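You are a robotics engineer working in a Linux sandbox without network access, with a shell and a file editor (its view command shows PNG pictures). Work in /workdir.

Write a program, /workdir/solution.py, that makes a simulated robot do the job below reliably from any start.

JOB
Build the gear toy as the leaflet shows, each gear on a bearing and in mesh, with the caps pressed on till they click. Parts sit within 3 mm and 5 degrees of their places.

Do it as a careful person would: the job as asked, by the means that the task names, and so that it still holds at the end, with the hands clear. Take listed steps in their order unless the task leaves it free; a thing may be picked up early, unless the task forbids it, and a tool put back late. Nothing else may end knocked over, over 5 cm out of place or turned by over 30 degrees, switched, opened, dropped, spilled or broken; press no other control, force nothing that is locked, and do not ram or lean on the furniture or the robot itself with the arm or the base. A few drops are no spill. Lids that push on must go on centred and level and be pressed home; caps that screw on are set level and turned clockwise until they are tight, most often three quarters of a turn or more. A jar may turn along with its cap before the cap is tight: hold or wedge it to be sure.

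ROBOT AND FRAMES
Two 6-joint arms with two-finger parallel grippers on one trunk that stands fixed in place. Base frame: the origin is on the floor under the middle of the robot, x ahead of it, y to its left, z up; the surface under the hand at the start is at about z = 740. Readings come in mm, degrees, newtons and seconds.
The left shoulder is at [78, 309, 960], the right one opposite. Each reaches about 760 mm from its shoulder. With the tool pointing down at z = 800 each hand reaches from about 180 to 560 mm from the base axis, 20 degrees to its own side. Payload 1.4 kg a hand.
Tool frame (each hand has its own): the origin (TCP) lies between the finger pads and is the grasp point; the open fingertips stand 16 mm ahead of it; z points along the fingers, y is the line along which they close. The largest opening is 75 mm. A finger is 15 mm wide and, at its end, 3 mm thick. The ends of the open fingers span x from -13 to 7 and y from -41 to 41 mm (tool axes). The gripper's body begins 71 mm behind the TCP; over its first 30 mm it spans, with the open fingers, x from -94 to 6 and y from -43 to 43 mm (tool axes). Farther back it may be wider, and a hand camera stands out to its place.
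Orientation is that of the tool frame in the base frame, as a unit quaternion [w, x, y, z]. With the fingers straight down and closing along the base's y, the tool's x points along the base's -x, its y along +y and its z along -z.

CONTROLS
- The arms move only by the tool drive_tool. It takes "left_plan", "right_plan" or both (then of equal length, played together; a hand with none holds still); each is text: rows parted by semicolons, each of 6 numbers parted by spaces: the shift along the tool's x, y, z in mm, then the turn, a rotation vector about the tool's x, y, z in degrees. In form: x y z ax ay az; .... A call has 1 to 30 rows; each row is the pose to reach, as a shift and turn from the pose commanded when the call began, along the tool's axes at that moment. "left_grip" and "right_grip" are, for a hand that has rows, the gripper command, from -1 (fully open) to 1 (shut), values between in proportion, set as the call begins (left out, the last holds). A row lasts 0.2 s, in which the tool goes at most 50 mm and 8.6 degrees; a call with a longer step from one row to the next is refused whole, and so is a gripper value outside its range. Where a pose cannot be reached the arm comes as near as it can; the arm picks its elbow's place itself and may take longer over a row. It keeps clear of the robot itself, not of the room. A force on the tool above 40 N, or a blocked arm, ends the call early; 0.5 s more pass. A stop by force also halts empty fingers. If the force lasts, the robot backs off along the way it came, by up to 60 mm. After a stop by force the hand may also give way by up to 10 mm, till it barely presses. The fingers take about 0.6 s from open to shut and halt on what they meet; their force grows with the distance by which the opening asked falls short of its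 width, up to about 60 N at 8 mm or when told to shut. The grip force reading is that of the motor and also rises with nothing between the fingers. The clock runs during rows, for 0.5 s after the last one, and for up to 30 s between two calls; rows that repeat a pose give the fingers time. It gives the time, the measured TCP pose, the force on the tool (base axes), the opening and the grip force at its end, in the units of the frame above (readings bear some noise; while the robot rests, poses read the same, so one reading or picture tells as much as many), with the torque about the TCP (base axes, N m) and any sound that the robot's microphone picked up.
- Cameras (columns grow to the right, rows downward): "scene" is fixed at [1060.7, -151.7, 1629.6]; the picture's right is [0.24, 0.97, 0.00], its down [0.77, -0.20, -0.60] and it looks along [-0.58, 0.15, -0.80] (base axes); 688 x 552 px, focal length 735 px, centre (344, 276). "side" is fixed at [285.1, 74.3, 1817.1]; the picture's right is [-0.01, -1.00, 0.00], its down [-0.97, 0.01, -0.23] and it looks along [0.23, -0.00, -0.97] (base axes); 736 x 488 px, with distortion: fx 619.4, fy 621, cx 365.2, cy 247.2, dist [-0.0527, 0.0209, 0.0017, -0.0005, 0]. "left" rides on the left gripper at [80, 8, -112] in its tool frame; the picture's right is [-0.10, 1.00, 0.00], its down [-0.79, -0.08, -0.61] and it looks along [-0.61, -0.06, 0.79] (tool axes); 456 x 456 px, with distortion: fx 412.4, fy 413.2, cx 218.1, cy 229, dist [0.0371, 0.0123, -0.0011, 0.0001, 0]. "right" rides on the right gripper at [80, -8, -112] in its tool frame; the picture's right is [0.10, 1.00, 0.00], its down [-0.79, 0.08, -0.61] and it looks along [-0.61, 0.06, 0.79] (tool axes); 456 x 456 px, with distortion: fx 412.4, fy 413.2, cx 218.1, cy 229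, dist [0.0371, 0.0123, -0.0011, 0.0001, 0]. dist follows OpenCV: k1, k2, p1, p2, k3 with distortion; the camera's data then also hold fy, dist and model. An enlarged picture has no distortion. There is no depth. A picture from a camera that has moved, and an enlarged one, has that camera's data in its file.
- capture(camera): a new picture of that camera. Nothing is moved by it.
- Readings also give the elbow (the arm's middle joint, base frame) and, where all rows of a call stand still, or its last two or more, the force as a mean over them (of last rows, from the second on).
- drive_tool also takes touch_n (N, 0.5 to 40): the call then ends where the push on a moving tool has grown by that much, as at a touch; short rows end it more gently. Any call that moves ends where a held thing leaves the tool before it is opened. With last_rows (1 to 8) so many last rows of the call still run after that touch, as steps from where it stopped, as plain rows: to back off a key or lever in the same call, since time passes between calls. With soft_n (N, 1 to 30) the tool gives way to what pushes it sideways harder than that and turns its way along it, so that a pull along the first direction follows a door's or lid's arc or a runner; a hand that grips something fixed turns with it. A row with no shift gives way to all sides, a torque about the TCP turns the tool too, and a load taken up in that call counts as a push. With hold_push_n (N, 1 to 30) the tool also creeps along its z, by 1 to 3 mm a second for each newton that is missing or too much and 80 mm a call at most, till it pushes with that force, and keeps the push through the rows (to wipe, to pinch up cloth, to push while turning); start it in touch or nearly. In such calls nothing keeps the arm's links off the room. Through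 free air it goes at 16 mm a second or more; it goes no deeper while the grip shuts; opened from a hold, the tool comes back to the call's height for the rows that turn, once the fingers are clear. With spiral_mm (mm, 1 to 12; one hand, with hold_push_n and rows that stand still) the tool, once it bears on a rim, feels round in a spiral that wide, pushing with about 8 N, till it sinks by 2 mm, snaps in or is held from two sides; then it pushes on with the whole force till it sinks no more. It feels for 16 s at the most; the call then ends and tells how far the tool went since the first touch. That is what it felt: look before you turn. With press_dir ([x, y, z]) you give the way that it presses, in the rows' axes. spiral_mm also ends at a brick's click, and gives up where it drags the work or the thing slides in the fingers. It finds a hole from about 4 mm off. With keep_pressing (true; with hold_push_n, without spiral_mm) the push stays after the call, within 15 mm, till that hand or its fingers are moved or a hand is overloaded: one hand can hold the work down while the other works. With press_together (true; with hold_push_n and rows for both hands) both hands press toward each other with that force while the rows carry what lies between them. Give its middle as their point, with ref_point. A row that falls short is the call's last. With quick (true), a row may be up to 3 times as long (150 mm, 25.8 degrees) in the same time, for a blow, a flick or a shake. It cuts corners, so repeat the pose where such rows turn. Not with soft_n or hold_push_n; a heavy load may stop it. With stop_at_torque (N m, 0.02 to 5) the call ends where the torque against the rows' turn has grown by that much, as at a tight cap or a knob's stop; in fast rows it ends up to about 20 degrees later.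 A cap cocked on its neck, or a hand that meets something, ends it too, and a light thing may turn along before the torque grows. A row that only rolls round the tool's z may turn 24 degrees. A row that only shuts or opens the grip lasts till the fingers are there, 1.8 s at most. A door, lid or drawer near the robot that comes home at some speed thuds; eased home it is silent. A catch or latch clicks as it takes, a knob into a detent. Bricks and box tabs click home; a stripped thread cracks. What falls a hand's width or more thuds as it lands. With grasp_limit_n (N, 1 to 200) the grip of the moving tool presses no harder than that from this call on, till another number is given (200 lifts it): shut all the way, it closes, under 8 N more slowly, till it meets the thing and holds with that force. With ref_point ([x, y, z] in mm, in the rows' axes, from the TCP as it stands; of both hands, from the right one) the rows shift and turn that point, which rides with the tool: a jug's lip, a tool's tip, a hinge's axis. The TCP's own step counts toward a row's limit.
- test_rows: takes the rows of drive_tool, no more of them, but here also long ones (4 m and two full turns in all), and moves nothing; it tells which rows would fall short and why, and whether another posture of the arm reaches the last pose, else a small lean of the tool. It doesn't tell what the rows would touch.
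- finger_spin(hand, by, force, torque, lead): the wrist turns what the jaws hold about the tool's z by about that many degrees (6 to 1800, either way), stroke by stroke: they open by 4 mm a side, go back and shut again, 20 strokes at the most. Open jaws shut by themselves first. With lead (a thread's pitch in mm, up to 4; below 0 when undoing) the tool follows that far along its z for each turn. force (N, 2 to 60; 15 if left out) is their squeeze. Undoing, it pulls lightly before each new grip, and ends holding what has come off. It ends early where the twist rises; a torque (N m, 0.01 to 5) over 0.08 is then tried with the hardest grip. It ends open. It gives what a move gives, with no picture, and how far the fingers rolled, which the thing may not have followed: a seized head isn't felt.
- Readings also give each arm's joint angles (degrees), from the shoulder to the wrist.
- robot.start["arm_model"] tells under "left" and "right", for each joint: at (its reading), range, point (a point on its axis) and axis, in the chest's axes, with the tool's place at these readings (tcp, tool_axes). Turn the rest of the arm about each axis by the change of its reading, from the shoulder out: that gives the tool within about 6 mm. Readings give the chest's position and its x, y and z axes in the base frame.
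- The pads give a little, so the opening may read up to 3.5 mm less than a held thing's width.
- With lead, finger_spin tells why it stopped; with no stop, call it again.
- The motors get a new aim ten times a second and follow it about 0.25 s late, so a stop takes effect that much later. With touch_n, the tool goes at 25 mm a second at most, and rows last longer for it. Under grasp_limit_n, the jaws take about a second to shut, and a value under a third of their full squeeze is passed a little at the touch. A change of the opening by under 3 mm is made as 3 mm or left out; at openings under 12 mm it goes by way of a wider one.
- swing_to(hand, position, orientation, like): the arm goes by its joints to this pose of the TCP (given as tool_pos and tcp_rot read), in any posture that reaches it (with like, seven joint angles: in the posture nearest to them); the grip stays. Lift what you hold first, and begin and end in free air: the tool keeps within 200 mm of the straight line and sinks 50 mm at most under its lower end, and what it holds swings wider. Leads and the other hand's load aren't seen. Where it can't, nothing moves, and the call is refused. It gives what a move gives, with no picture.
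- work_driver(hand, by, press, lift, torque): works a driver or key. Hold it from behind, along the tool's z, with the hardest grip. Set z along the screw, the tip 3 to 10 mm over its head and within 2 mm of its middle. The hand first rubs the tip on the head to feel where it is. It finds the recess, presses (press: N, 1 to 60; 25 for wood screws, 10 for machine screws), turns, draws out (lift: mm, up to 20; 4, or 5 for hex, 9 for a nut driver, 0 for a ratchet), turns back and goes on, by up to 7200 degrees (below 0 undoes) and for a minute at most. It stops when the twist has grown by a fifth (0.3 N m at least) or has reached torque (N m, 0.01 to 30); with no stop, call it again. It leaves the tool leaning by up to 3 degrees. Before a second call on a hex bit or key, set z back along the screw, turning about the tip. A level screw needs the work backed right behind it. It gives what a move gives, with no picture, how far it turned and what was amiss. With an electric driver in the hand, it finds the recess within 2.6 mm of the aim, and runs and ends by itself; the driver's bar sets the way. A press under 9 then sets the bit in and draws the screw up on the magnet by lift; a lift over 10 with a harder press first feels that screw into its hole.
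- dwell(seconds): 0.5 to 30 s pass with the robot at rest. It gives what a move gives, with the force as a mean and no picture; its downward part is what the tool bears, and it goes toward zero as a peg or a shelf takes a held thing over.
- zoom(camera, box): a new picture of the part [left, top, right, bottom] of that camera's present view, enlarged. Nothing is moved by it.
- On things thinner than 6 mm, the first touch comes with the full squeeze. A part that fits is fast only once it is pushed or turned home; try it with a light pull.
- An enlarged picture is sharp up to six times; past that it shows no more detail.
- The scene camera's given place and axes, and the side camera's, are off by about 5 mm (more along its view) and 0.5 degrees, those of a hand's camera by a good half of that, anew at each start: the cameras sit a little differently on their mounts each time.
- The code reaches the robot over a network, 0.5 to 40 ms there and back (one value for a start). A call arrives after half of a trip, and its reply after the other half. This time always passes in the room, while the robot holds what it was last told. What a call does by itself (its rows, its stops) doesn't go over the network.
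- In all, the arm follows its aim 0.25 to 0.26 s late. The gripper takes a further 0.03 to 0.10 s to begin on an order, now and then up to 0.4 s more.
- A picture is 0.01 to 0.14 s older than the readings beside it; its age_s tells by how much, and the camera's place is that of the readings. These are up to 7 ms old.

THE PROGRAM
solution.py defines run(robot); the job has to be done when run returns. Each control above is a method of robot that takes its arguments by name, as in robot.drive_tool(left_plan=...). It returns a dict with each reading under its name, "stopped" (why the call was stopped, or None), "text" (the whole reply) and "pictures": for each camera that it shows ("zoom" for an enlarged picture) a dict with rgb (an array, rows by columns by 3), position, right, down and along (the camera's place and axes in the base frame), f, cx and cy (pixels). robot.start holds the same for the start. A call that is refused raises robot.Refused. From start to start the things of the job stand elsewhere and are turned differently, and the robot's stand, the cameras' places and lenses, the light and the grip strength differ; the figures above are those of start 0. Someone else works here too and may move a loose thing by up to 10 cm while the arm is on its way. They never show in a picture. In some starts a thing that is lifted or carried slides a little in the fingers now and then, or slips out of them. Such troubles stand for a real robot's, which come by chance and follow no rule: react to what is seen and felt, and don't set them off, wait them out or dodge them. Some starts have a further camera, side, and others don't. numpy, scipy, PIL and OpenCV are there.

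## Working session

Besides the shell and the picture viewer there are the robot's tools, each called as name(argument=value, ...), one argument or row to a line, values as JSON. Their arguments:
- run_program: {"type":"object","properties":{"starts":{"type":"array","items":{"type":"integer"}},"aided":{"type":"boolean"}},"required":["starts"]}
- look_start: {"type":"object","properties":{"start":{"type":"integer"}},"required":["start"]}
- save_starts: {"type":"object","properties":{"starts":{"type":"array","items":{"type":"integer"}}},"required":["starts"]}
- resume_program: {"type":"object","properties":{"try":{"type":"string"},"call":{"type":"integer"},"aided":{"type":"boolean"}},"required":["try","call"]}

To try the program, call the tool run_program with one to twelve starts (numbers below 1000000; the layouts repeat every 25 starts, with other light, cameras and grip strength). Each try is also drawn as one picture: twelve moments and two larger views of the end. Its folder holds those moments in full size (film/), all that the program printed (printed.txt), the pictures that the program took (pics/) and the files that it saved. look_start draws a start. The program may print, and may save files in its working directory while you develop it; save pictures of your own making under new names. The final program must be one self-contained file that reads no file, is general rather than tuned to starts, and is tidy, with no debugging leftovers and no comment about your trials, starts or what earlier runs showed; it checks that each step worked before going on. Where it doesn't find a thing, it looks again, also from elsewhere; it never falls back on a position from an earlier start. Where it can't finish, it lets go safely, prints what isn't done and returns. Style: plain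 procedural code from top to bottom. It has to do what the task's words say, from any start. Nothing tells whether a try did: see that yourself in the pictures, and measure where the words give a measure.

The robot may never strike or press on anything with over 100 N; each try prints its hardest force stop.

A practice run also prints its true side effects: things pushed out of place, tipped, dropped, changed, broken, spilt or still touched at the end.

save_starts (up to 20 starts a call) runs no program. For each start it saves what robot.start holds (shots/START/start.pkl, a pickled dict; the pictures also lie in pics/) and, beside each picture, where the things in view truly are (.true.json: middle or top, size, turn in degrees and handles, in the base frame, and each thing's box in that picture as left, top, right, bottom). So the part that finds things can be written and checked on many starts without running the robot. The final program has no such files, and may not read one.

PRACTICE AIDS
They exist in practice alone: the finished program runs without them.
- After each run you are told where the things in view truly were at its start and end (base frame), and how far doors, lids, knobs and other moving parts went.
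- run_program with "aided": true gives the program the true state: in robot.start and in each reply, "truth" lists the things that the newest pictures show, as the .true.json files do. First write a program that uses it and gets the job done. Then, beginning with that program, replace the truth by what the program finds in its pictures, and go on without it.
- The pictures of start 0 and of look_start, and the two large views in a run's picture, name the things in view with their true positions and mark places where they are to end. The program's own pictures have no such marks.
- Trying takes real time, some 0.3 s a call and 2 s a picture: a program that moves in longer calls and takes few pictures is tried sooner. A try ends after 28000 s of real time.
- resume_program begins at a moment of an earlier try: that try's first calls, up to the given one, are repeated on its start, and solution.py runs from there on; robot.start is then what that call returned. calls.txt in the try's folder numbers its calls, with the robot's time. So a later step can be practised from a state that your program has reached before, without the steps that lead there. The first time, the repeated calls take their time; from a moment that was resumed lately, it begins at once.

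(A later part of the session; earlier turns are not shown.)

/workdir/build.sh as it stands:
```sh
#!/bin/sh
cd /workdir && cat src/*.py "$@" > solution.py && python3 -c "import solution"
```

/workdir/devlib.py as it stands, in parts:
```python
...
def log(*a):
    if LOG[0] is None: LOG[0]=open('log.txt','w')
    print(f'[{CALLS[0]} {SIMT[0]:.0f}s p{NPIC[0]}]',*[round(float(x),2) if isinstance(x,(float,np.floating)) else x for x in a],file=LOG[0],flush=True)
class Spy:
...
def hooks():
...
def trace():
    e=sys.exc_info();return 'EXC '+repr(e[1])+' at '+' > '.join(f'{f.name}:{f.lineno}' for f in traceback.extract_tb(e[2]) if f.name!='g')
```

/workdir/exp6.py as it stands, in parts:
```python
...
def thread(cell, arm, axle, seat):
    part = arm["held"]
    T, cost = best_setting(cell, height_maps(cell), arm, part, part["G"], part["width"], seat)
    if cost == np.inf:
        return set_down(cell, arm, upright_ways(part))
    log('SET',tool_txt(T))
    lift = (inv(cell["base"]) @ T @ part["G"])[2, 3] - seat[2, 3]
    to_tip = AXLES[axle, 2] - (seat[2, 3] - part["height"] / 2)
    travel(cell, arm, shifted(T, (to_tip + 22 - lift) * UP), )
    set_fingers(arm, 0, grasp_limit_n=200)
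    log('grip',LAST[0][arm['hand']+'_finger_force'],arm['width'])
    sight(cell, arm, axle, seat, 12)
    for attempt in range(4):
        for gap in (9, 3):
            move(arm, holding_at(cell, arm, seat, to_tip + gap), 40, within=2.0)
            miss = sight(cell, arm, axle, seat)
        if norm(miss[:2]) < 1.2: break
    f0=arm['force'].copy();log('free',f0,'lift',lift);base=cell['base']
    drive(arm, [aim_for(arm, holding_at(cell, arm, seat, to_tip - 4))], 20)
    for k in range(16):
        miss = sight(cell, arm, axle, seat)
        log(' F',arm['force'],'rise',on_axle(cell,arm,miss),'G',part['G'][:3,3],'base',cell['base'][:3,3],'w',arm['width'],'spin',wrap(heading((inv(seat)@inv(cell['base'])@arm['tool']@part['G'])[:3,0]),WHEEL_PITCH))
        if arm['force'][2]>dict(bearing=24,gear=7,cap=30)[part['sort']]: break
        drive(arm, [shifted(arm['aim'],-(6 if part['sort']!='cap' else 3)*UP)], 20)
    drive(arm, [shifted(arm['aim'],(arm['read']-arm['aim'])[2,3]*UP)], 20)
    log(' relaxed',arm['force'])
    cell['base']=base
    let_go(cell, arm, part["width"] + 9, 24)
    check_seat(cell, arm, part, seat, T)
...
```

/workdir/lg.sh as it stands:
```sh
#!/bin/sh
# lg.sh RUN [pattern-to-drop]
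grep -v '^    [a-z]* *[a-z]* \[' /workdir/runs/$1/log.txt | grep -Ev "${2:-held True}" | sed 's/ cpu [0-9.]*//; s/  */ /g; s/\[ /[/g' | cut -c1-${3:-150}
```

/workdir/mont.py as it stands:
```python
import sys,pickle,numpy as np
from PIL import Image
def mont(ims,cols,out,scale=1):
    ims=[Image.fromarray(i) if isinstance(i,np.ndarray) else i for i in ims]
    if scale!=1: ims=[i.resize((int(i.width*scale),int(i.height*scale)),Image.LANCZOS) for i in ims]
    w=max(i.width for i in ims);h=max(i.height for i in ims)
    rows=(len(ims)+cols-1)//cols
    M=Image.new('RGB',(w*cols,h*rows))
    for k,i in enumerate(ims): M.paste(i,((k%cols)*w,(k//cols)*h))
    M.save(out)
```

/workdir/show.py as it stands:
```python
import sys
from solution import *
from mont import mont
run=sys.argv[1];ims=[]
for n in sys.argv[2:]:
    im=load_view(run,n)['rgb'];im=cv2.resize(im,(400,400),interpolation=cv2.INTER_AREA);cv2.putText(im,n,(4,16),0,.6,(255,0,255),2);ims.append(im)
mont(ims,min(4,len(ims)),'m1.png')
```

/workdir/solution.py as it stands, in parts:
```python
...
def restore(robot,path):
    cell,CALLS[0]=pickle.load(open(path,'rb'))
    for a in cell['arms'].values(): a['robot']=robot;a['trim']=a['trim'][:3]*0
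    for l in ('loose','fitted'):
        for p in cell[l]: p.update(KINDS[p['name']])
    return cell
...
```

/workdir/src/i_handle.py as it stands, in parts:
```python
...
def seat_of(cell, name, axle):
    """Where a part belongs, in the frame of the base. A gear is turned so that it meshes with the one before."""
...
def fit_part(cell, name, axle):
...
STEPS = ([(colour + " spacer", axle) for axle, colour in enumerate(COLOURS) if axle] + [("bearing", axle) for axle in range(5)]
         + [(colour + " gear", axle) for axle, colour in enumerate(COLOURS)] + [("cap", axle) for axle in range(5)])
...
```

resume_program(
  try="023_start0",
  call=722,
)

```text
start 0: the program ran to its end; ended at 598 s after 80 calls; force stops 1, the hardest at 42 N; side effects: gears gear3 is still touched; picture: runs/024_start0/film.png
truly, at the start (base frame, mm): gear toy base middle [560.0, -14.0, 798.0], turned 91.0 degrees; skate bearing middle [550.0, -160.0, 760.0], turned -90.0 degrees; double gear middle [569.0, 154.0, 762.0], turned 170.0 degrees; axle spacer middle [638.0, 36.0, 754.0], turned -97.0 degrees; skate bearing middle [538.0, -205.0, 760.0], turned -90.0 degrees; double gear middle [417.0, 180.0, 762.0], turned -9.0 degrees; axle spacer middle [679.0, -16.0, 760.0], turned -139.0 degrees; skate bearing middle [550.0, -250.0, 760.0], turned -90.0 degrees; double gear middle [540.0, 240.0, 762.0], turned -16.0 degrees; axle spacer middle [499.0, -339.0, 765.0], turned -53.0 degrees; skate bearing middle [538.0, -295.0, 760.0], turned -90.0 degrees; double gear middle [673.0, 305.0, 762.0], turned -134.0 degrees; axle spacer middle [682.0, -301.0, 771.0], turned 97.0 degrees; skate bearing middle [550.0, -340.0, 760.0], turned -90.0 degrees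; crank gear middle [414.0, 289.0, 768.0], turned -106.0 degrees; axle cap middle [418.0, -144.0, 756.0], turned 6.0 degrees
truly, at the end (base frame, mm): gear toy base middle [452.0, -11.0, 798.0], turned 71.0 degrees; skate bearing middle [439.0, -81.0, 770.0], turned -79.0 degrees; double gear middle [440.0, -81.0, 781.0], turned 137.0 degrees; axle spacer middle [431.0, -41.0, 772.0], turned -101.0 degrees; skate bearing middle [431.0, -41.0, 781.0], turned -79.0 degrees; double gear middle [431.0, -41.0, 793.0], turned -37.0 degrees; axle spacer middle [462.0, -14.0, 778.0], turned -86.0 degrees; skate bearing middle [700.0, 1.0, 753.0], turned 0.0 degrees; double gear middle [462.0, -14.0, 799.0], turned -31.0 degrees; axle spacer middle [454.0, 26.0, 783.0], turned 26.0 degrees; skate bearing middle [538.0, -295.0, 760.0], turned -90.0 degrees; double gear middle [651.0, 304.0, 863.0], turned -134.0 degrees; axle spacer middle [485.0, 53.0, 789.0], turned -157.0 degrees; skate bearing middle [550.0, -340.0, 760.0], turned -90.0 degrees; crank gear middle [414.0, 289.0, 768.0], turned -106.0 degrees; axle cap middle [418.0, -144.0, 756.0], turned 6.0 degrees
```

```bash
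cd /workdir; ./lg.sh 024_start0 'held True' | cut -c1-170 | tail -32; head -3 runs/024_start0/calls.txt | cut -c1-200; wc -l runs/02[34]_start0/calls.txt; grep -n 'STOP\|stopped' runs/024_start0/calls.txt | head; for n in 298 407 479 536 722; do sed -n ${n}p runs/023_start0/calls.txt | cut -c1-100;  sed -n ${n}p runs/024_start0/calls.txt | cut -c1-100; done
```

```text
[751 562s p13] sight [0.7 1.9 35.9] tilt [-0. -0.4] lag [3.3 -0.9 2.9]
[754 563s p15] sight [-0.1 0.3 45.6] tilt [0. -0.] lag [1.5 -0.3 2.8]
[757 564s p17] sight [0.5 1. 37.2] tilt [0.1 -0.1] lag [2.8 -1.1 0.6]
[757 564s p17] free [-4.9 3.3 0.3] lift 0.0
[760 565s p19] sight [0.8 1.2 30.3] tilt [-0. -0.1] lag [2.4 -1. -0.6]
[760 565s p19] F [-1. 0.5 1.6] rise 29.68 G [2.4 0.1 15.6] base [450.3 -5.6 747.3] w 27.5 spin -0.05
[763 566s p21] sight [-0.1 1.3 23.4] tilt [0.2 -0. ] lag [2.6 -0.7 0.1]
[763 566s p21] F [-1. 0. 1.] rise 22.37 G [2.4 0.1 15.6] base [450.5 -5. 747.5] w 27.5 spin -0.09
[766 567s p23] sight [-0.4 0.7 17.2] tilt [0.2 -0.2] lag [1.9 -0.5 0.2]
[766 567s p23] F [0.2 -1.1 0.3] rise 16.48 G [2.4 0.1 15.6] base [450.7 -4.8 747.6] w 27.5 spin -0.22
[769 569s p25] sight [-0.4 1. 10.5] tilt [0.2 -0.2] lag [2.5 0.3 0.8]
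[769 569s p25] F [-0.5 -1.2 1. ] rise 9.67 G [2.4 0.1 15.6] base [450.3 -5.6 747.6] w 27.2 spin -0.14
[772 570s p27] sight [-0.7 1.5 4.4] tilt [0.1 -0.3] lag [3.3 1.1 1. ]
[772 570s p27] F [1.4 -2.1 0.4] rise 3.13 G [2.5 0.1 15.5] base [449.8 -6.1 747.7] w 27.2 spin -0.15
[775 571s p29] sight [-0.2 1.3 -1.8] tilt [0.2 -0.2] lag [2.9 0.2 1.4]
[775 571s p29] F [0.9 0.2 1.5] rise -2.79 G [2.5 0.1 15.5] base [450. -5.6 747.4] w 27.2 spin -0.13
[778 572s p31] sight [-0.2 1.3 -2.3] tilt [0.2 -0.2] lag [2.9 0.3 -3.2]
[778 572s p31] F [1.3 0.4 8.8] rise -3.27 G [2.5 0.2 15.4] base [449.9 -5.6 746.6] w 27.2 spin -0.05
[779 573s p31] relaxed [-2. 2.5 2.3]
[783 575s p33] SEAT (array([0.1, 0.2, -4.8]), 0.505919220881907)
[783 575s p33] CHECKPOINT 11 real 521
[783 575s p33] PLAN green gear [661.3 309.1 760.6] lean 0 m 0.66 left [656.3 308.5 775.9] yaw 7 pitch 30 goal seat
[787 582s p34] look 0.21 [637.7 314.3 757.2] from plan [-23.6 5.2 -3.3]
[790 585s p36] identify [660.2 314.1 756.3] ['green gear'] -> green gear [662.6 314.5 760.5] lean 0 m 0.67
[790 585s p36] SURVEY missing [] 
[790 585s p36] picked False green gear [661.3 309.1 760.6] lean 0 m 0.66 w 75.1 G [0. 0. 0.]
[790 585s p36] PLAN green gear [662.6 314.5 760.5] lean 0 m 0.67 left [657.7 313.9 775.9] yaw 7 pitch 30 goal seat
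[792 588s p37] look 0.5 [667.9 313. 760.8] from plan [5.3 -1.5 0.2]
[800 596s p39] picked True green gear [667.9 313. 760.6] lean 0 m 0.67 w 27.5 G [3.5 0.2 14.3]
[800 596s p39] SET [448.4 33.4 828.1] yaw -34 pitch 30
[802 598s p39] TEXT ["left hand out of reach, approached as far as the arm can: row 1 (row 1: the arm can't take that pose from this posture; short by
[802 598s p39] EXC Trouble('the left arm did not get where it was sent (347 mm short)') at run:1565 > fit_part:1374 > thread:1523 > travel:1176 > move
1 1.0 s swing_to
2 2.0 s dwell
3 2.1 s zoom
  722 runs/023_start0/calls.txt
  802 runs/024_start0/calls.txt
 1524 total
298 278.9 s zoom
298 278.9 s zoom
407 345.9 s zoom
407 346.0 s zoom
479 385.4 s zoom
479 385.1 s zoom
536 420.7 s zoom
536 420.9 s zoom
722 538.5 s zoom
722 539.3 s zoom
```

View /workdir/runs/024_start0/film.png

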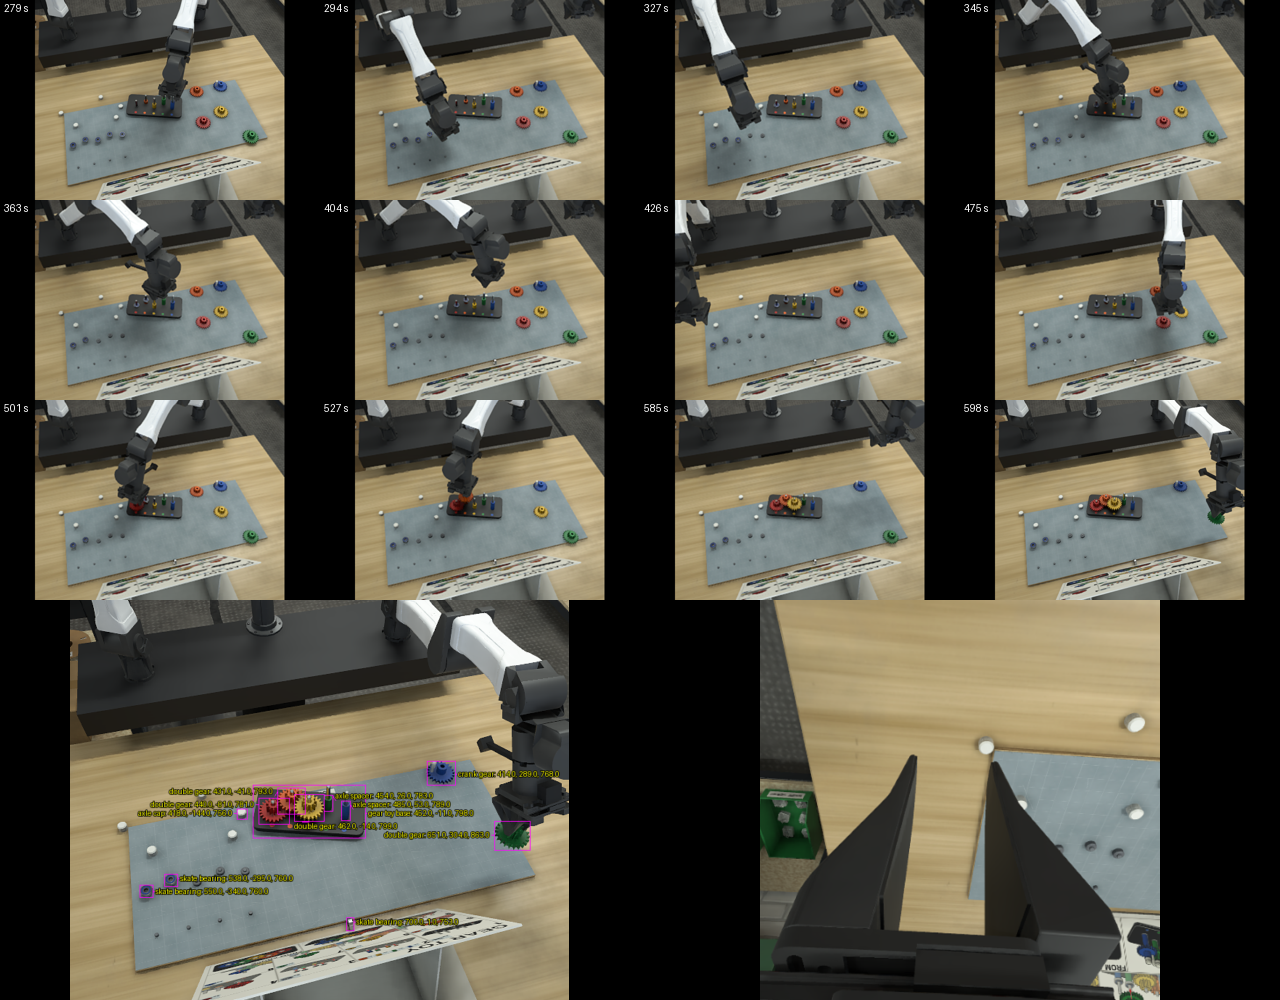

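```bash
cd /workdir; grep TEXT runs/024_start0/log.txt | cut -c1-500; ./lg.sh 024_start0 | head -8;  python3 show.py 024_start0 34 37 38 39 17 16 32 33; python3 - <<'EOF'
from solution import *
c=restore(None,'/workdir/runs/023_start0/cp_10.pkl')
for a in c['arms'].values(): print(a['limits'].T,a['links'],a['error'],a['foot'],a['tip'])
EOF
```

```text
[802 598s p39] TEXT ["left hand out of reach, approached as far as the arm can: row 1 (row 1: the arm can't take that pose from this posture; short by 29.0 mm and 3.0 degrees)"]
[722 0s p0] PLAN yellow gear [531.3 243.6 760.6] lean 1 m 0.50 left [528.2 242.3 776. ] yaw 23 pitch 20 goal seat
[726 545s p1] look 0.7 [533.4 248. 760.2] from plan [2.1 4.4 -0.4]
[733 551s p3] picked True yellow gear [533.4 248. 760.5] lean 0 m 0.50 w 27.5 G [2.4 0.2 15.5]
[733 551s p3] SET [457.4 -9.3 818.6] yaw 8 pitch 20
[737 557s p3] grip 60.1 27.5
[739 557s p5] sight [0.3 3.5 52.2] tilt [0.1 -0.3] lag [5. -0.7 4.1]
[742 558s p7] sight [0.3 0.9 43.2] tilt [-0. -0.3] lag [3.7 0.7 0.8]
[745 559s p9] sight [0.5 1.1 37.5] tilt [-0.1 -0.3] lag [2.9 -0.5 0.8]
[[-148.  -178.   -11.7  -74.3  -88.  -118. ]
 [ 173.    28.   161.3  101.7   88.   118. ]] [264.  252.3  74. ] [-0.2  1.2  1.5 -3.2  1.7  1.2 -4.3 -0.7 12.8] [  60. -300.  960.] [ 44.   -0.  166.4]
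[[-173.  -178.   -11.8  -74.2  -88.  -118. ]
 [ 148.    28.   161.2  101.8   88.   118. ]] [264.  252.2  74. ] [0.4 0.1 0.8 1.7 0.7 0.5 4.3 0.7 0.3] [ 60. 300. 960.] [ 44.1   0.  166.3]
```

View /workdir/m1.png

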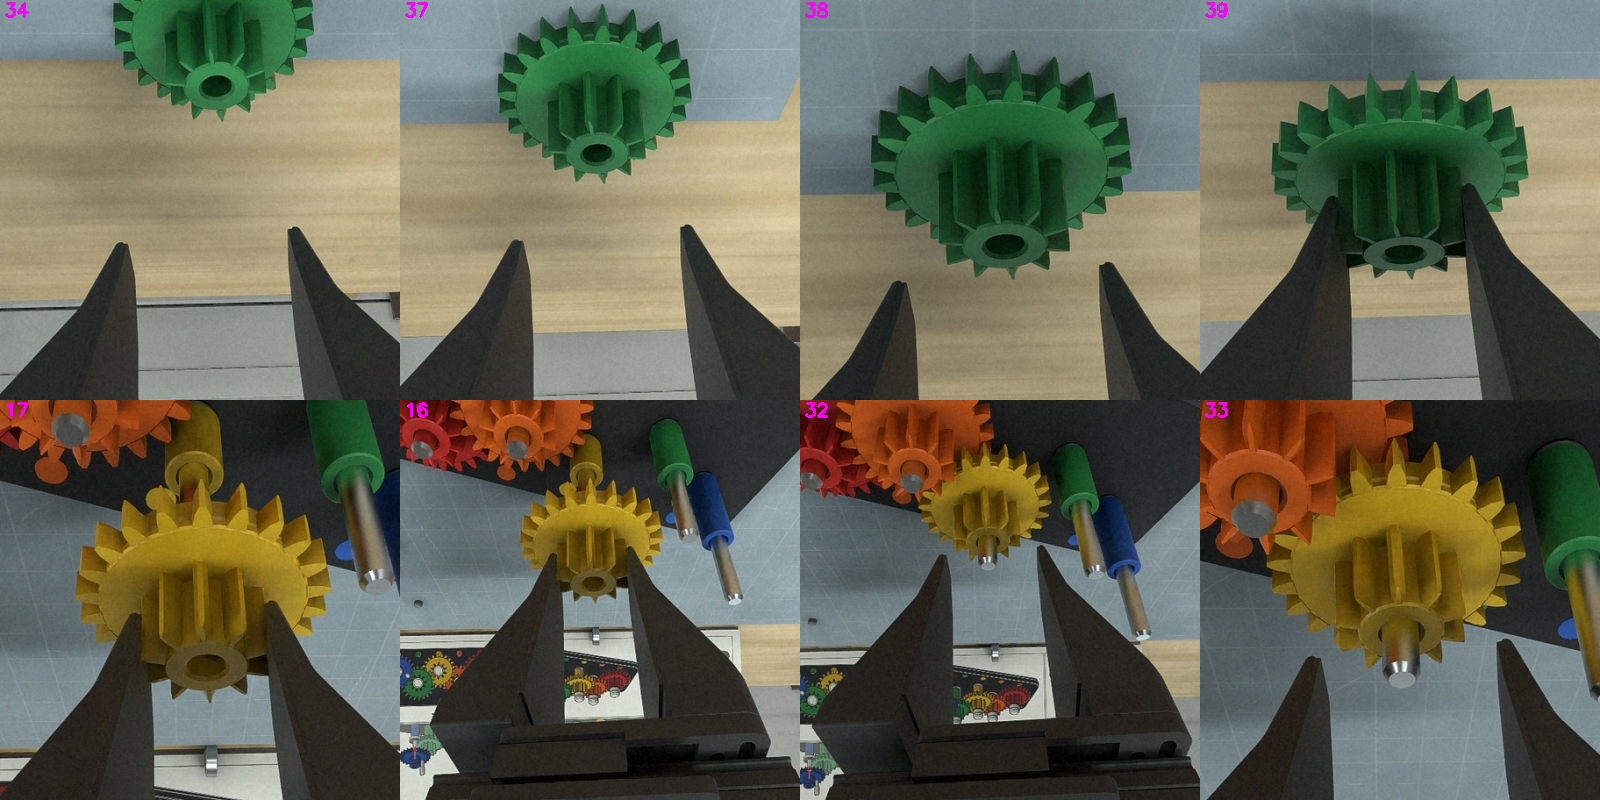

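```bash
cd /workdir
cat >> exp6.py <<'EOF'
def run(robot):
    robot=Spy(robot);hooks()
    try:
        cell=restore(robot,'/workdir/runs/018_start0/cp_3.pkl')
        for p,(name,axle) in zip(cell['fitted'],STEPS): p['seat']=seat_of(cell,name,axle)
        for axle in (4,3):
            fit_part(cell,'cap',axle)
    except Exception: log(trace())
EOF
sed -i "s/log(' F',arm\['force'\]/log(' F',arm['force'],[k for k in LAST[0]][:0]/" exp6.py
./build.sh devlib.py exp6.py
```

```text
(no output)
```

resume_program(
  try="018_start0",
  call=298,
)

```text
start 0: the program ran to its end; ended at 351 s after 132 calls; force stops 0; side effects: none; picture: runs/025_start0/film.png
truly, at the start (base frame, mm): gear toy base middle [560.0, -14.0, 798.0], turned 91.0 degrees; skate bearing middle [550.0, -160.0, 760.0], turned -90.0 degrees; double gear middle [569.0, 154.0, 762.0], turned 170.0 degrees; axle spacer middle [638.0, 36.0, 754.0], turned -97.0 degrees; skate bearing middle [538.0, -205.0, 760.0], turned -90.0 degrees; double gear middle [417.0, 180.0, 762.0], turned -9.0 degrees; axle spacer middle [679.0, -16.0, 760.0], turned -139.0 degrees; skate bearing middle [550.0, -250.0, 760.0], turned -90.0 degrees; double gear middle [540.0, 240.0, 762.0], turned -16.0 degrees; axle spacer middle [499.0, -339.0, 765.0], turned -53.0 degrees; skate bearing middle [538.0, -295.0, 760.0], turned -90.0 degrees; double gear middle [673.0, 305.0, 762.0], turned -134.0 degrees; axle spacer middle [682.0, -301.0, 771.0], turned 97.0 degrees; skate bearing middle [550.0, -340.0, 760.0], turned -90.0 degrees; crank gear middle [414.0, 289.0, 768.0], turned -106.0 degrees; axle cap middle [418.0, -144.0, 756.0], turned 6.0 degrees
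truly, at the end (base frame, mm): gear toy base middle [452.0, -11.0, 798.0], turned 71.0 degrees; skate bearing middle [550.0, -160.0, 760.0], turned -90.0 degrees; double gear middle [569.0, 154.0, 762.0], turned 170.0 degrees; axle spacer middle [431.0, -41.0, 772.0], turned -101.0 degrees; skate bearing middle [538.0, -205.0, 760.0], turned -90.0 degrees; double gear middle [417.0, 180.0, 762.0], turned -9.0 degrees; axle spacer middle [461.0, -14.0, 778.0], turned -86.0 degrees; skate bearing middle [550.0, -250.0, 760.0], turned -90.0 degrees; double gear middle [540.0, 240.0, 762.0], turned -16.0 degrees; axle spacer middle [454.0, 26.0, 783.0], turned 25.0 degrees; skate bearing middle [538.0, -295.0, 760.0], turned -90.0 degrees; double gear middle [673.0, 305.0, 762.0], turned -134.0 degrees; axle spacer middle [484.0, 53.0, 789.0], turned -157.0 degrees; skate bearing middle [550.0, -340.0, 760.0], turned -90.0 degrees; crank gear middle [414.0, 289.0, 768.0], turned -106.0 degrees; axle cap middle [485.0, 53.0, 846.0], turned -22.0 degrees
```

```bash
cd /workdir; ./lg.sh 025_start0 'held True' 220; python3 show.py 025_start0 1 3 9 17 25 27 29 31
```

```text
[298 0s p0] PLAN cap [415.4 -140.5 754.5] lean 1 m 0.70 right [413.6 -145.1 768.3] yaw 68 pitch 30 goal seat
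[303 288s p1] look 0.7 [411.7 -138.9 754.7] from plan [-3.7 1.6 0.2]
[309 294s p3] picked True cap [411.7 -138.9 754.5] lean 1 m 0.70 w 17.3 G [4. -0.1 12.1]
[309 294s p3] SET [477.2 56.2 858.4] yaw 42 pitch 30
[312 299s p3] grip 59.9 17.0
[314 299s p5] sight [-3.8 3.3 33.8] tilt [0.8 0.9] lag [0.6 0.9 -2.4]
[317 300s p7] sight [1.3 0.8 15.9] tilt [0.1 0.2] lag [0.1 -0.1 -1.8]
[320 301s p9] sight [0.6 0.8 13. ] tilt [0.2 -0. ] lag [0.5 -0.2 -3. ]
[320 301s p9] free [-0.7 0.1 1.3] lift 0.0
[323 302s p11] sight [-0.5 -0.3 4.3] tilt [0.1 -0.1] lag [0. 0.1 -2.5]
[323 302s p11] F [-0.5 -0.5 1. ] [] rise 4.17 G [3.7 -0.1 12.5] base [449.4 -5.5 745.5] w 17.0 spin 0.36
[326 303s p13] sight [-0.2 -0.5 0.6] tilt [0.2 -0.1] lag [-0.1 0. -2.2]
[326 303s p13] F [-0.8 0.5 0.6] [] rise 0.59 G [3.7 -0.1 12.5] base [449.4 -5.7 745.9] w 17.0 spin 0.17
[329 304s p15] sight [-0.3 -0.5 0.7] tilt [0.1 -0.1] lag [-0.2 0. -4.4]
[329 304s p15] F [0.9 1.4 8.1] [] rise 0.75 G [3.7 -0.1 12.5] base [449.3 -5.8 745. ] w 17.0 spin 0.17
[332 305s p17] sight [-0.4 -0.7 0.7] tilt [-0.2 0.1] lag [-0.3 0.3 -7. ]
[332 305s p17] F [-0.7 0.3 10.5] [] rise 0.73 G [3.7 -0.1 12.5] base [449.2 -5.9 744.7] w 17.0 spin 0.25
[335 306s p19] sight [-0.2 -0.6 0.8] tilt [-0.4 0.2] lag [-0.1 0.2 -9.1]
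[335 306s p19] F [-1.2 -1.7 13. ] [] rise 0.86 G [3.7 -0.1 12.5] base [449. -6.1 743.9] w 17.0 spin 0.24
[338 307s p21] sight [-0.1 -0.3 0.4] tilt [-0.4 0.2] lag [0.5 -0.2 -11.1]
[338 307s p21] F [-6.7 -5.3 15.1] [] rise 0.36 G [3.7 -0.1 12.5] base [448.7 -6. 743.4] w 17.0 spin 0.28
[339 308s p21] TEXT ['heard: snap']
[341 308s p23] sight [-0.5 -0. -0.5] tilt [-0.5 0.4] lag [0.6 0.3 -13. ]
[341 308s p23] F [-3.7 -3.1 18.2] [] rise -0.7 G [3.7 -0.1 12.5] base [448.8 -6.3 743.2] w 17.0 spin 0.25
[344 308s p25] sight [-0.7 -0.4 -0.4] tilt [-0.4 0.6] lag [0.6 0. -14.7]
[344 308s p25] F [-6.2 -5.3 22.2] [] rise -0.61 G [3.7 -0.1 12.5] base [448.4 -5.8 741.9] w 17.0 spin 0.22
[347 309s p27] sight [-0.8 -0.5 -0.5] tilt [-0.3 0.7] lag [0.8 0.2 -17.2]
[347 309s p27] F [-7.1 -6.6 25.6] [] rise -0.73 G [3.7 -0.1 12.4] base [448.1 -6.1 741.8] w 17.0 spin 0.16
[350 310s p29] sight [-0.4 -0.2 -0.3] tilt [-0.2 0.7] lag [0.7 0.1 -18. ]
[350 310s p29] F [-8.5 -6.2 27.1] [] rise -0.44 G [3.7 -0.1 12.4] base [447.9 -6.7 739.6] w 17.0 spin 0.27
[353 311s p31] sight [-0.5 -0.2 -0.5] tilt [-0.3 0.7] lag [0.8 0.8 -18.6]
[353 311s p31] F [-6.7 -5.9 28.5] [] rise -0.63 G [3.7 -0.1 12.3] base [447.3 -7.6 737.8] w 17.0 spin 0.23
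[356 312s p33] sight [-0.6 -0.3 -0.2] tilt [-0.2 0.6] lag [0.8 1.3 -19.9]
[356 312s p33] F [-8.3 -6.9 29.6] [] rise -0.34 G [3.7 -0.1 12.2] base [446.9 -8.4 736.1] w 17.0 spin 0.39
[359 313s p35] sight [-0.8 -0.4 -0.2] tilt [-0. 0.5] lag [1.1 1.4 -22.1]
[359 313s p35] F [-10.8 -9.6 31.6] [] rise -0.41 G [3.7 -0.1 12.2] base [446.3 -8.4 735.5] w 17.0 spin 0.4
[360 315s p35] relaxed [-6.5 -5.9 10.6]
[364 317s p37] SEAT (array([-0.4, 0.2, 0.2]), 0.7706036025229366)
[364 317s p37] PLAN cap [463.2 -165.9 754.5] lean 1 m 0.67 right [460. -166.8 768.4] yaw 15 pitch 20 goal seat
[368 322s p38] look 0.71 [461. -165.1 753.5] from plan [-2.2 0.8 -0.9]
[374 327s p40] picked True cap [461. -165.1 754.4] lean 1 m 0.67 w 17.0 G [2.7 -0. 13.9]
[374 327s p40] SET [450.2 31. 847.1] yaw 42 pitch 21
[377 332s p40] grip 54.2 17.0
[379 332s p42] sight [-0.2 3.9 31.9] tilt [0.1 -0.2] lag [2.3 0.3 -2.1]
[382 333s p44] sight [-0.8 1.4 17.5] tilt [0.1 0.1] lag [1.3 0.5 -2.4]
[386 335s p46] sight [0. -0.2 12.5] tilt [-0.2 -0.1] lag [1.5 0.7 -2. ]
[386 335s p46] free [-2.8 -2.2 0.5] lift 0.0
[389 336s p48] sight [-0. -0.6 4.3] tilt [0. -0.2] lag [2.1 -0. -2.3]
[389 336s p48] F [-0.5 0.3 1.4] [] rise 4.43 G [2.9 -0.1 13.7] base [449.1 -5. 745.9] w 17.0 spin 4.05
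[392 337s p50] sight [-0.3 -0.9 0.5] tilt [0.1 -0.2] lag [2. 0.3 -1.5]
[392 337s p50] F [-1.4 -1.5 0.3] [] rise 0.67 G [2.9 -0.1 13.7] base [448.9 -5.1 745.8] w 17.0 spin 4.06
[395 338s p52] sight [0.4 -0.9 0.2] tilt [-0. -0.] lag [1.9 0.2 -3.6]
[395 338s p52] F [-0.3 0.7 5.7] [] rise 0.77 G [2.9 -0.1 13.8] base [448.8 -5.6 745.2] w 17.0 spin 4.06
[398 339s p54] sight [0. -1.1 0.5] tilt [-0. -0.] lag [2.1 0.2 -6.1]
[398 339s p54] F [-0.4 0.5 11.9] [] rise 0.81 G [2.9 -0.1 13.7] base [448.5 -5.3 744.5] w 17.0 spin 4.02
[401 340s p56] sight [0.4 -0.9 -0.1] tilt [-0.3 0.1] lag [2. 0.3 -8.1]
[401 340s p56] F [-0.1 1.4 14.5] [] rise 0.48 G [2.8 -0.1 13.8] base [448.5 -5.8 744.1] w 17.0 spin 4.1
[402 341s p56] TEXT ['heard: snap']
[404 341s p58] sight [-0.1 -0.9 -0.8] tilt [-0.2 0.1] lag [2.4 0.6 -9.8]
[404 341s p58] F [-2.2 -1.1 13.1] [] rise -0.59 G [2.9 -0.1 13.7] base [448.2 -5.8 743.6] w 17.0 spin 4.08
[407 342s p60] sight [0.1 -0.9 -0.9] tilt [-0.2 0.2] lag [2.4 0.3 -12.1]
[407 342s p60] F [-3.8 -3.6 19.4] [] rise -0.58 G [2.9 -0.1 13.7] base [448. -5.8 743.1] w 17.0 spin 4.07
[410 342s p62] sight [-0. -1.1 -0.6] tilt [-0.3 0.2] lag [2.3 0.3 -14.7]
[410 342s p62] F [-2.7 -3.3 23.2] [] rise -0.29 G [3. -0.1 13.6] base [447.8 -5.8 742.5] w 17.0 spin 4.06
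[413 343s p64] sight [-0.1 -0.7 -0.7] tilt [-0.2 0.2] lag [2.3 0.8 -16.9]
[413 343s p64] F [-4. -3. 24.4] [] rise -0.51 G [3. -0.1 13.6] base [448. -6.4 741.8] w 17.0 spin 4.03
[416 344s p66] sight [-0.1 -0.7 -0.8] tilt [-0.2 0.2] lag [2.4 0.9 -18.6]
[416 344s p66] F [-4.7 -4.2 27.7] [] rise -0.59 G [3. -0.1 13.5] base [447.6 -6.8 740.7] w 17.0 spin 4.05
[419 345s p68] sight [-0. -0.7 -0.7] tilt [-0.1 0.1] lag [3. 0.8 -19. ]
[419 345s p68] F [-5.3 -4.7 27.7] [] rise -0.48 G [3. -0.1 13.4] base [446.5 -7. 738.2] w 17.0 spin 4.09
[422 346s p70] sight [0.3 -1.1 -0.9] tilt [-0.2 0.2] lag [3.4 2. -19.4]
[422 346s p70] F [-5.2 -4.1 29.2] [] rise -0.45 G [3. -0.1 13.4] base [445.2 -8.9 736.1] w 17.0 spin 3.99
[425 347s p72] sight [0.3 -0.7 -0.6] tilt [-0.2 0.2] lag [4.2 2.1 -21. ]
[425 347s p72] F [-6.8 -5.9 31.3] [] rise -0.18 G [3. -0. 13.3] base [444.3 -9.4 734.5] w 17.0 spin 3.98
[426 349s p72] relaxed [-2.4 -1.7 14.8]
[430 351s p74] SEAT (array([-0.5, 0.3, 0.3]), 0.8109710519515829)
```

View /workdir/m1.png

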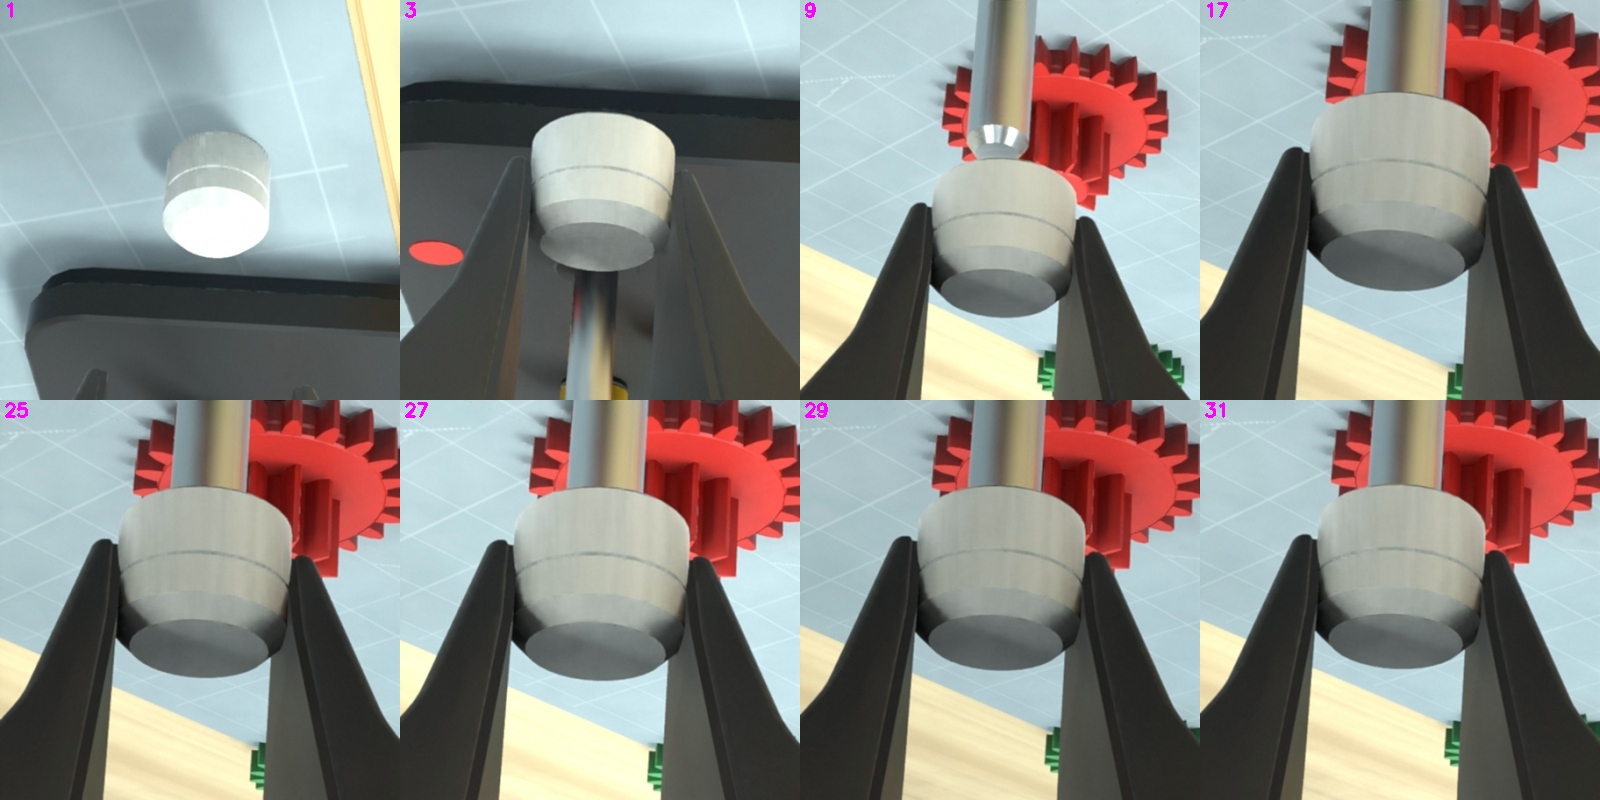

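```bash
cd /workdir; grep -h 'look' runs/023_start0/log.txt | cut -c1-100; python3 - <<'EOF'
import json,glob
import numpy as np
for s in range(13):
    th={}
    for f in glob.glob(f'/workdir/shots/{s}/pics/*.true.json'):
        for t in json.load(open(f))['things']: th[(t['name'],tuple(t['centre']))]=t
    b=[t for t in th.values() if 'base' in t['name']][0]
    br=np.array([t['centre'] for t in th.values() if 'bearing' in t['name']])
    print(s,b['centre'],b['yaw'],'bearings x',br[:,0].min(),br[:,0].max(),'y',br[:,1].min(),br[:,1].max())
c=__import__('pickle').load(open('/workdir/runs/018_start0/cp_3.pkl','rb'))[0];print(c['mat'].round(2),c['table'])
EOF
```

```text
[303 289s p1]   look 0.89 [ 547.5 -154.9  755. ] from plan [-0.9 -0.6 -3.9]
[358 320s p30]   look 0.88 [ 534.9 -198.9  755.1] from plan [-2.3  0.5 -3.9]
[411 351s p59]   look 0.86 [ 547.4 -244.5  755.1] from plan [-3.  -0.2 -3.9]
[483 391s p98]   look 0.83 [ 535.1 -289.4  755.5] from plan [-4.1  0.1 -3.5]
[540 427s p129]   look 0.83 [ 547.6 -334.7  755.8] from plan [-2.6  0.1 -3.2]
[545 431s p131]   look 0.82 [ 547.7 -336.2  756.9] from plan [ 0.  -1.5 -2. ]
[614 475s p168]   look 0.67 [564.2 162.5 760.7] from plan [ 2.7  6.2 -0.2]
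[671 510s p199]   look 0.68 [410.  184.9 761.1] from plan [0.1 1.7 0.5]
0 [560.0, -14.0, 798.0] 91.0 bearings x 538.0 550.0 y -340.0 -160.0
1 [542.0, 99.0, 798.0] -90.0 bearings x 540.0 553.0 y -241.0 -61.0
2 [540.0, 0.0, 798.0] -90.0 bearings x 538.0 550.0 y -340.0 -160.0
3 [540.0, 50.0, 798.0] -90.0 bearings x 538.0 550.0 y -290.0 -110.0
4 [540.0, -50.0, 798.0] -90.0 bearings x 538.0 550.0 y -390.0 -210.0
5 [605.0, -119.0, 798.0] 77.0 bearings x 538.0 550.0 y -440.0 -260.0
6 [540.0, 0.0, 798.0] -90.0 bearings x 538.0 550.0 y -340.0 -160.0
7 [540.0, 50.0, 798.0] -90.0 bearings x 538.0 550.0 y -290.0 -110.0
8 [596.0, -8.0, 798.0] 113.0 bearings x 538.0 550.0 y -340.0 -160.0
9 [540.0, 50.0, 798.0] -90.0 bearings x 538.0 550.0 y -290.0 -110.0
10 [540.0, 0.0, 798.0] -90.0 bearings x 538.0 550.0 y -340.0 -160.0
11 [540.0, -50.0, 798.0] -90.0 bearings x 538.0 550.0 y -390.0 -210.0
12 [540.0, 50.0, 798.0] -90.0 bearings x 538.0 550.0 y -290.0 -110.0
[[ 1.0000e+00 -1.0000e-02  0.0000e+00  5.3200e+02]
 [ 1.0000e-02  1.0000e+00  0.0000e+00  6.0000e+00]
 [ 0.0000e+00  0.0000e+00  1.0000e+00  7.4733e+02]
 [ 0.0000e+00  0.0000e+00  0.0000e+00  1.0000e+00]] 738.328090655941
```

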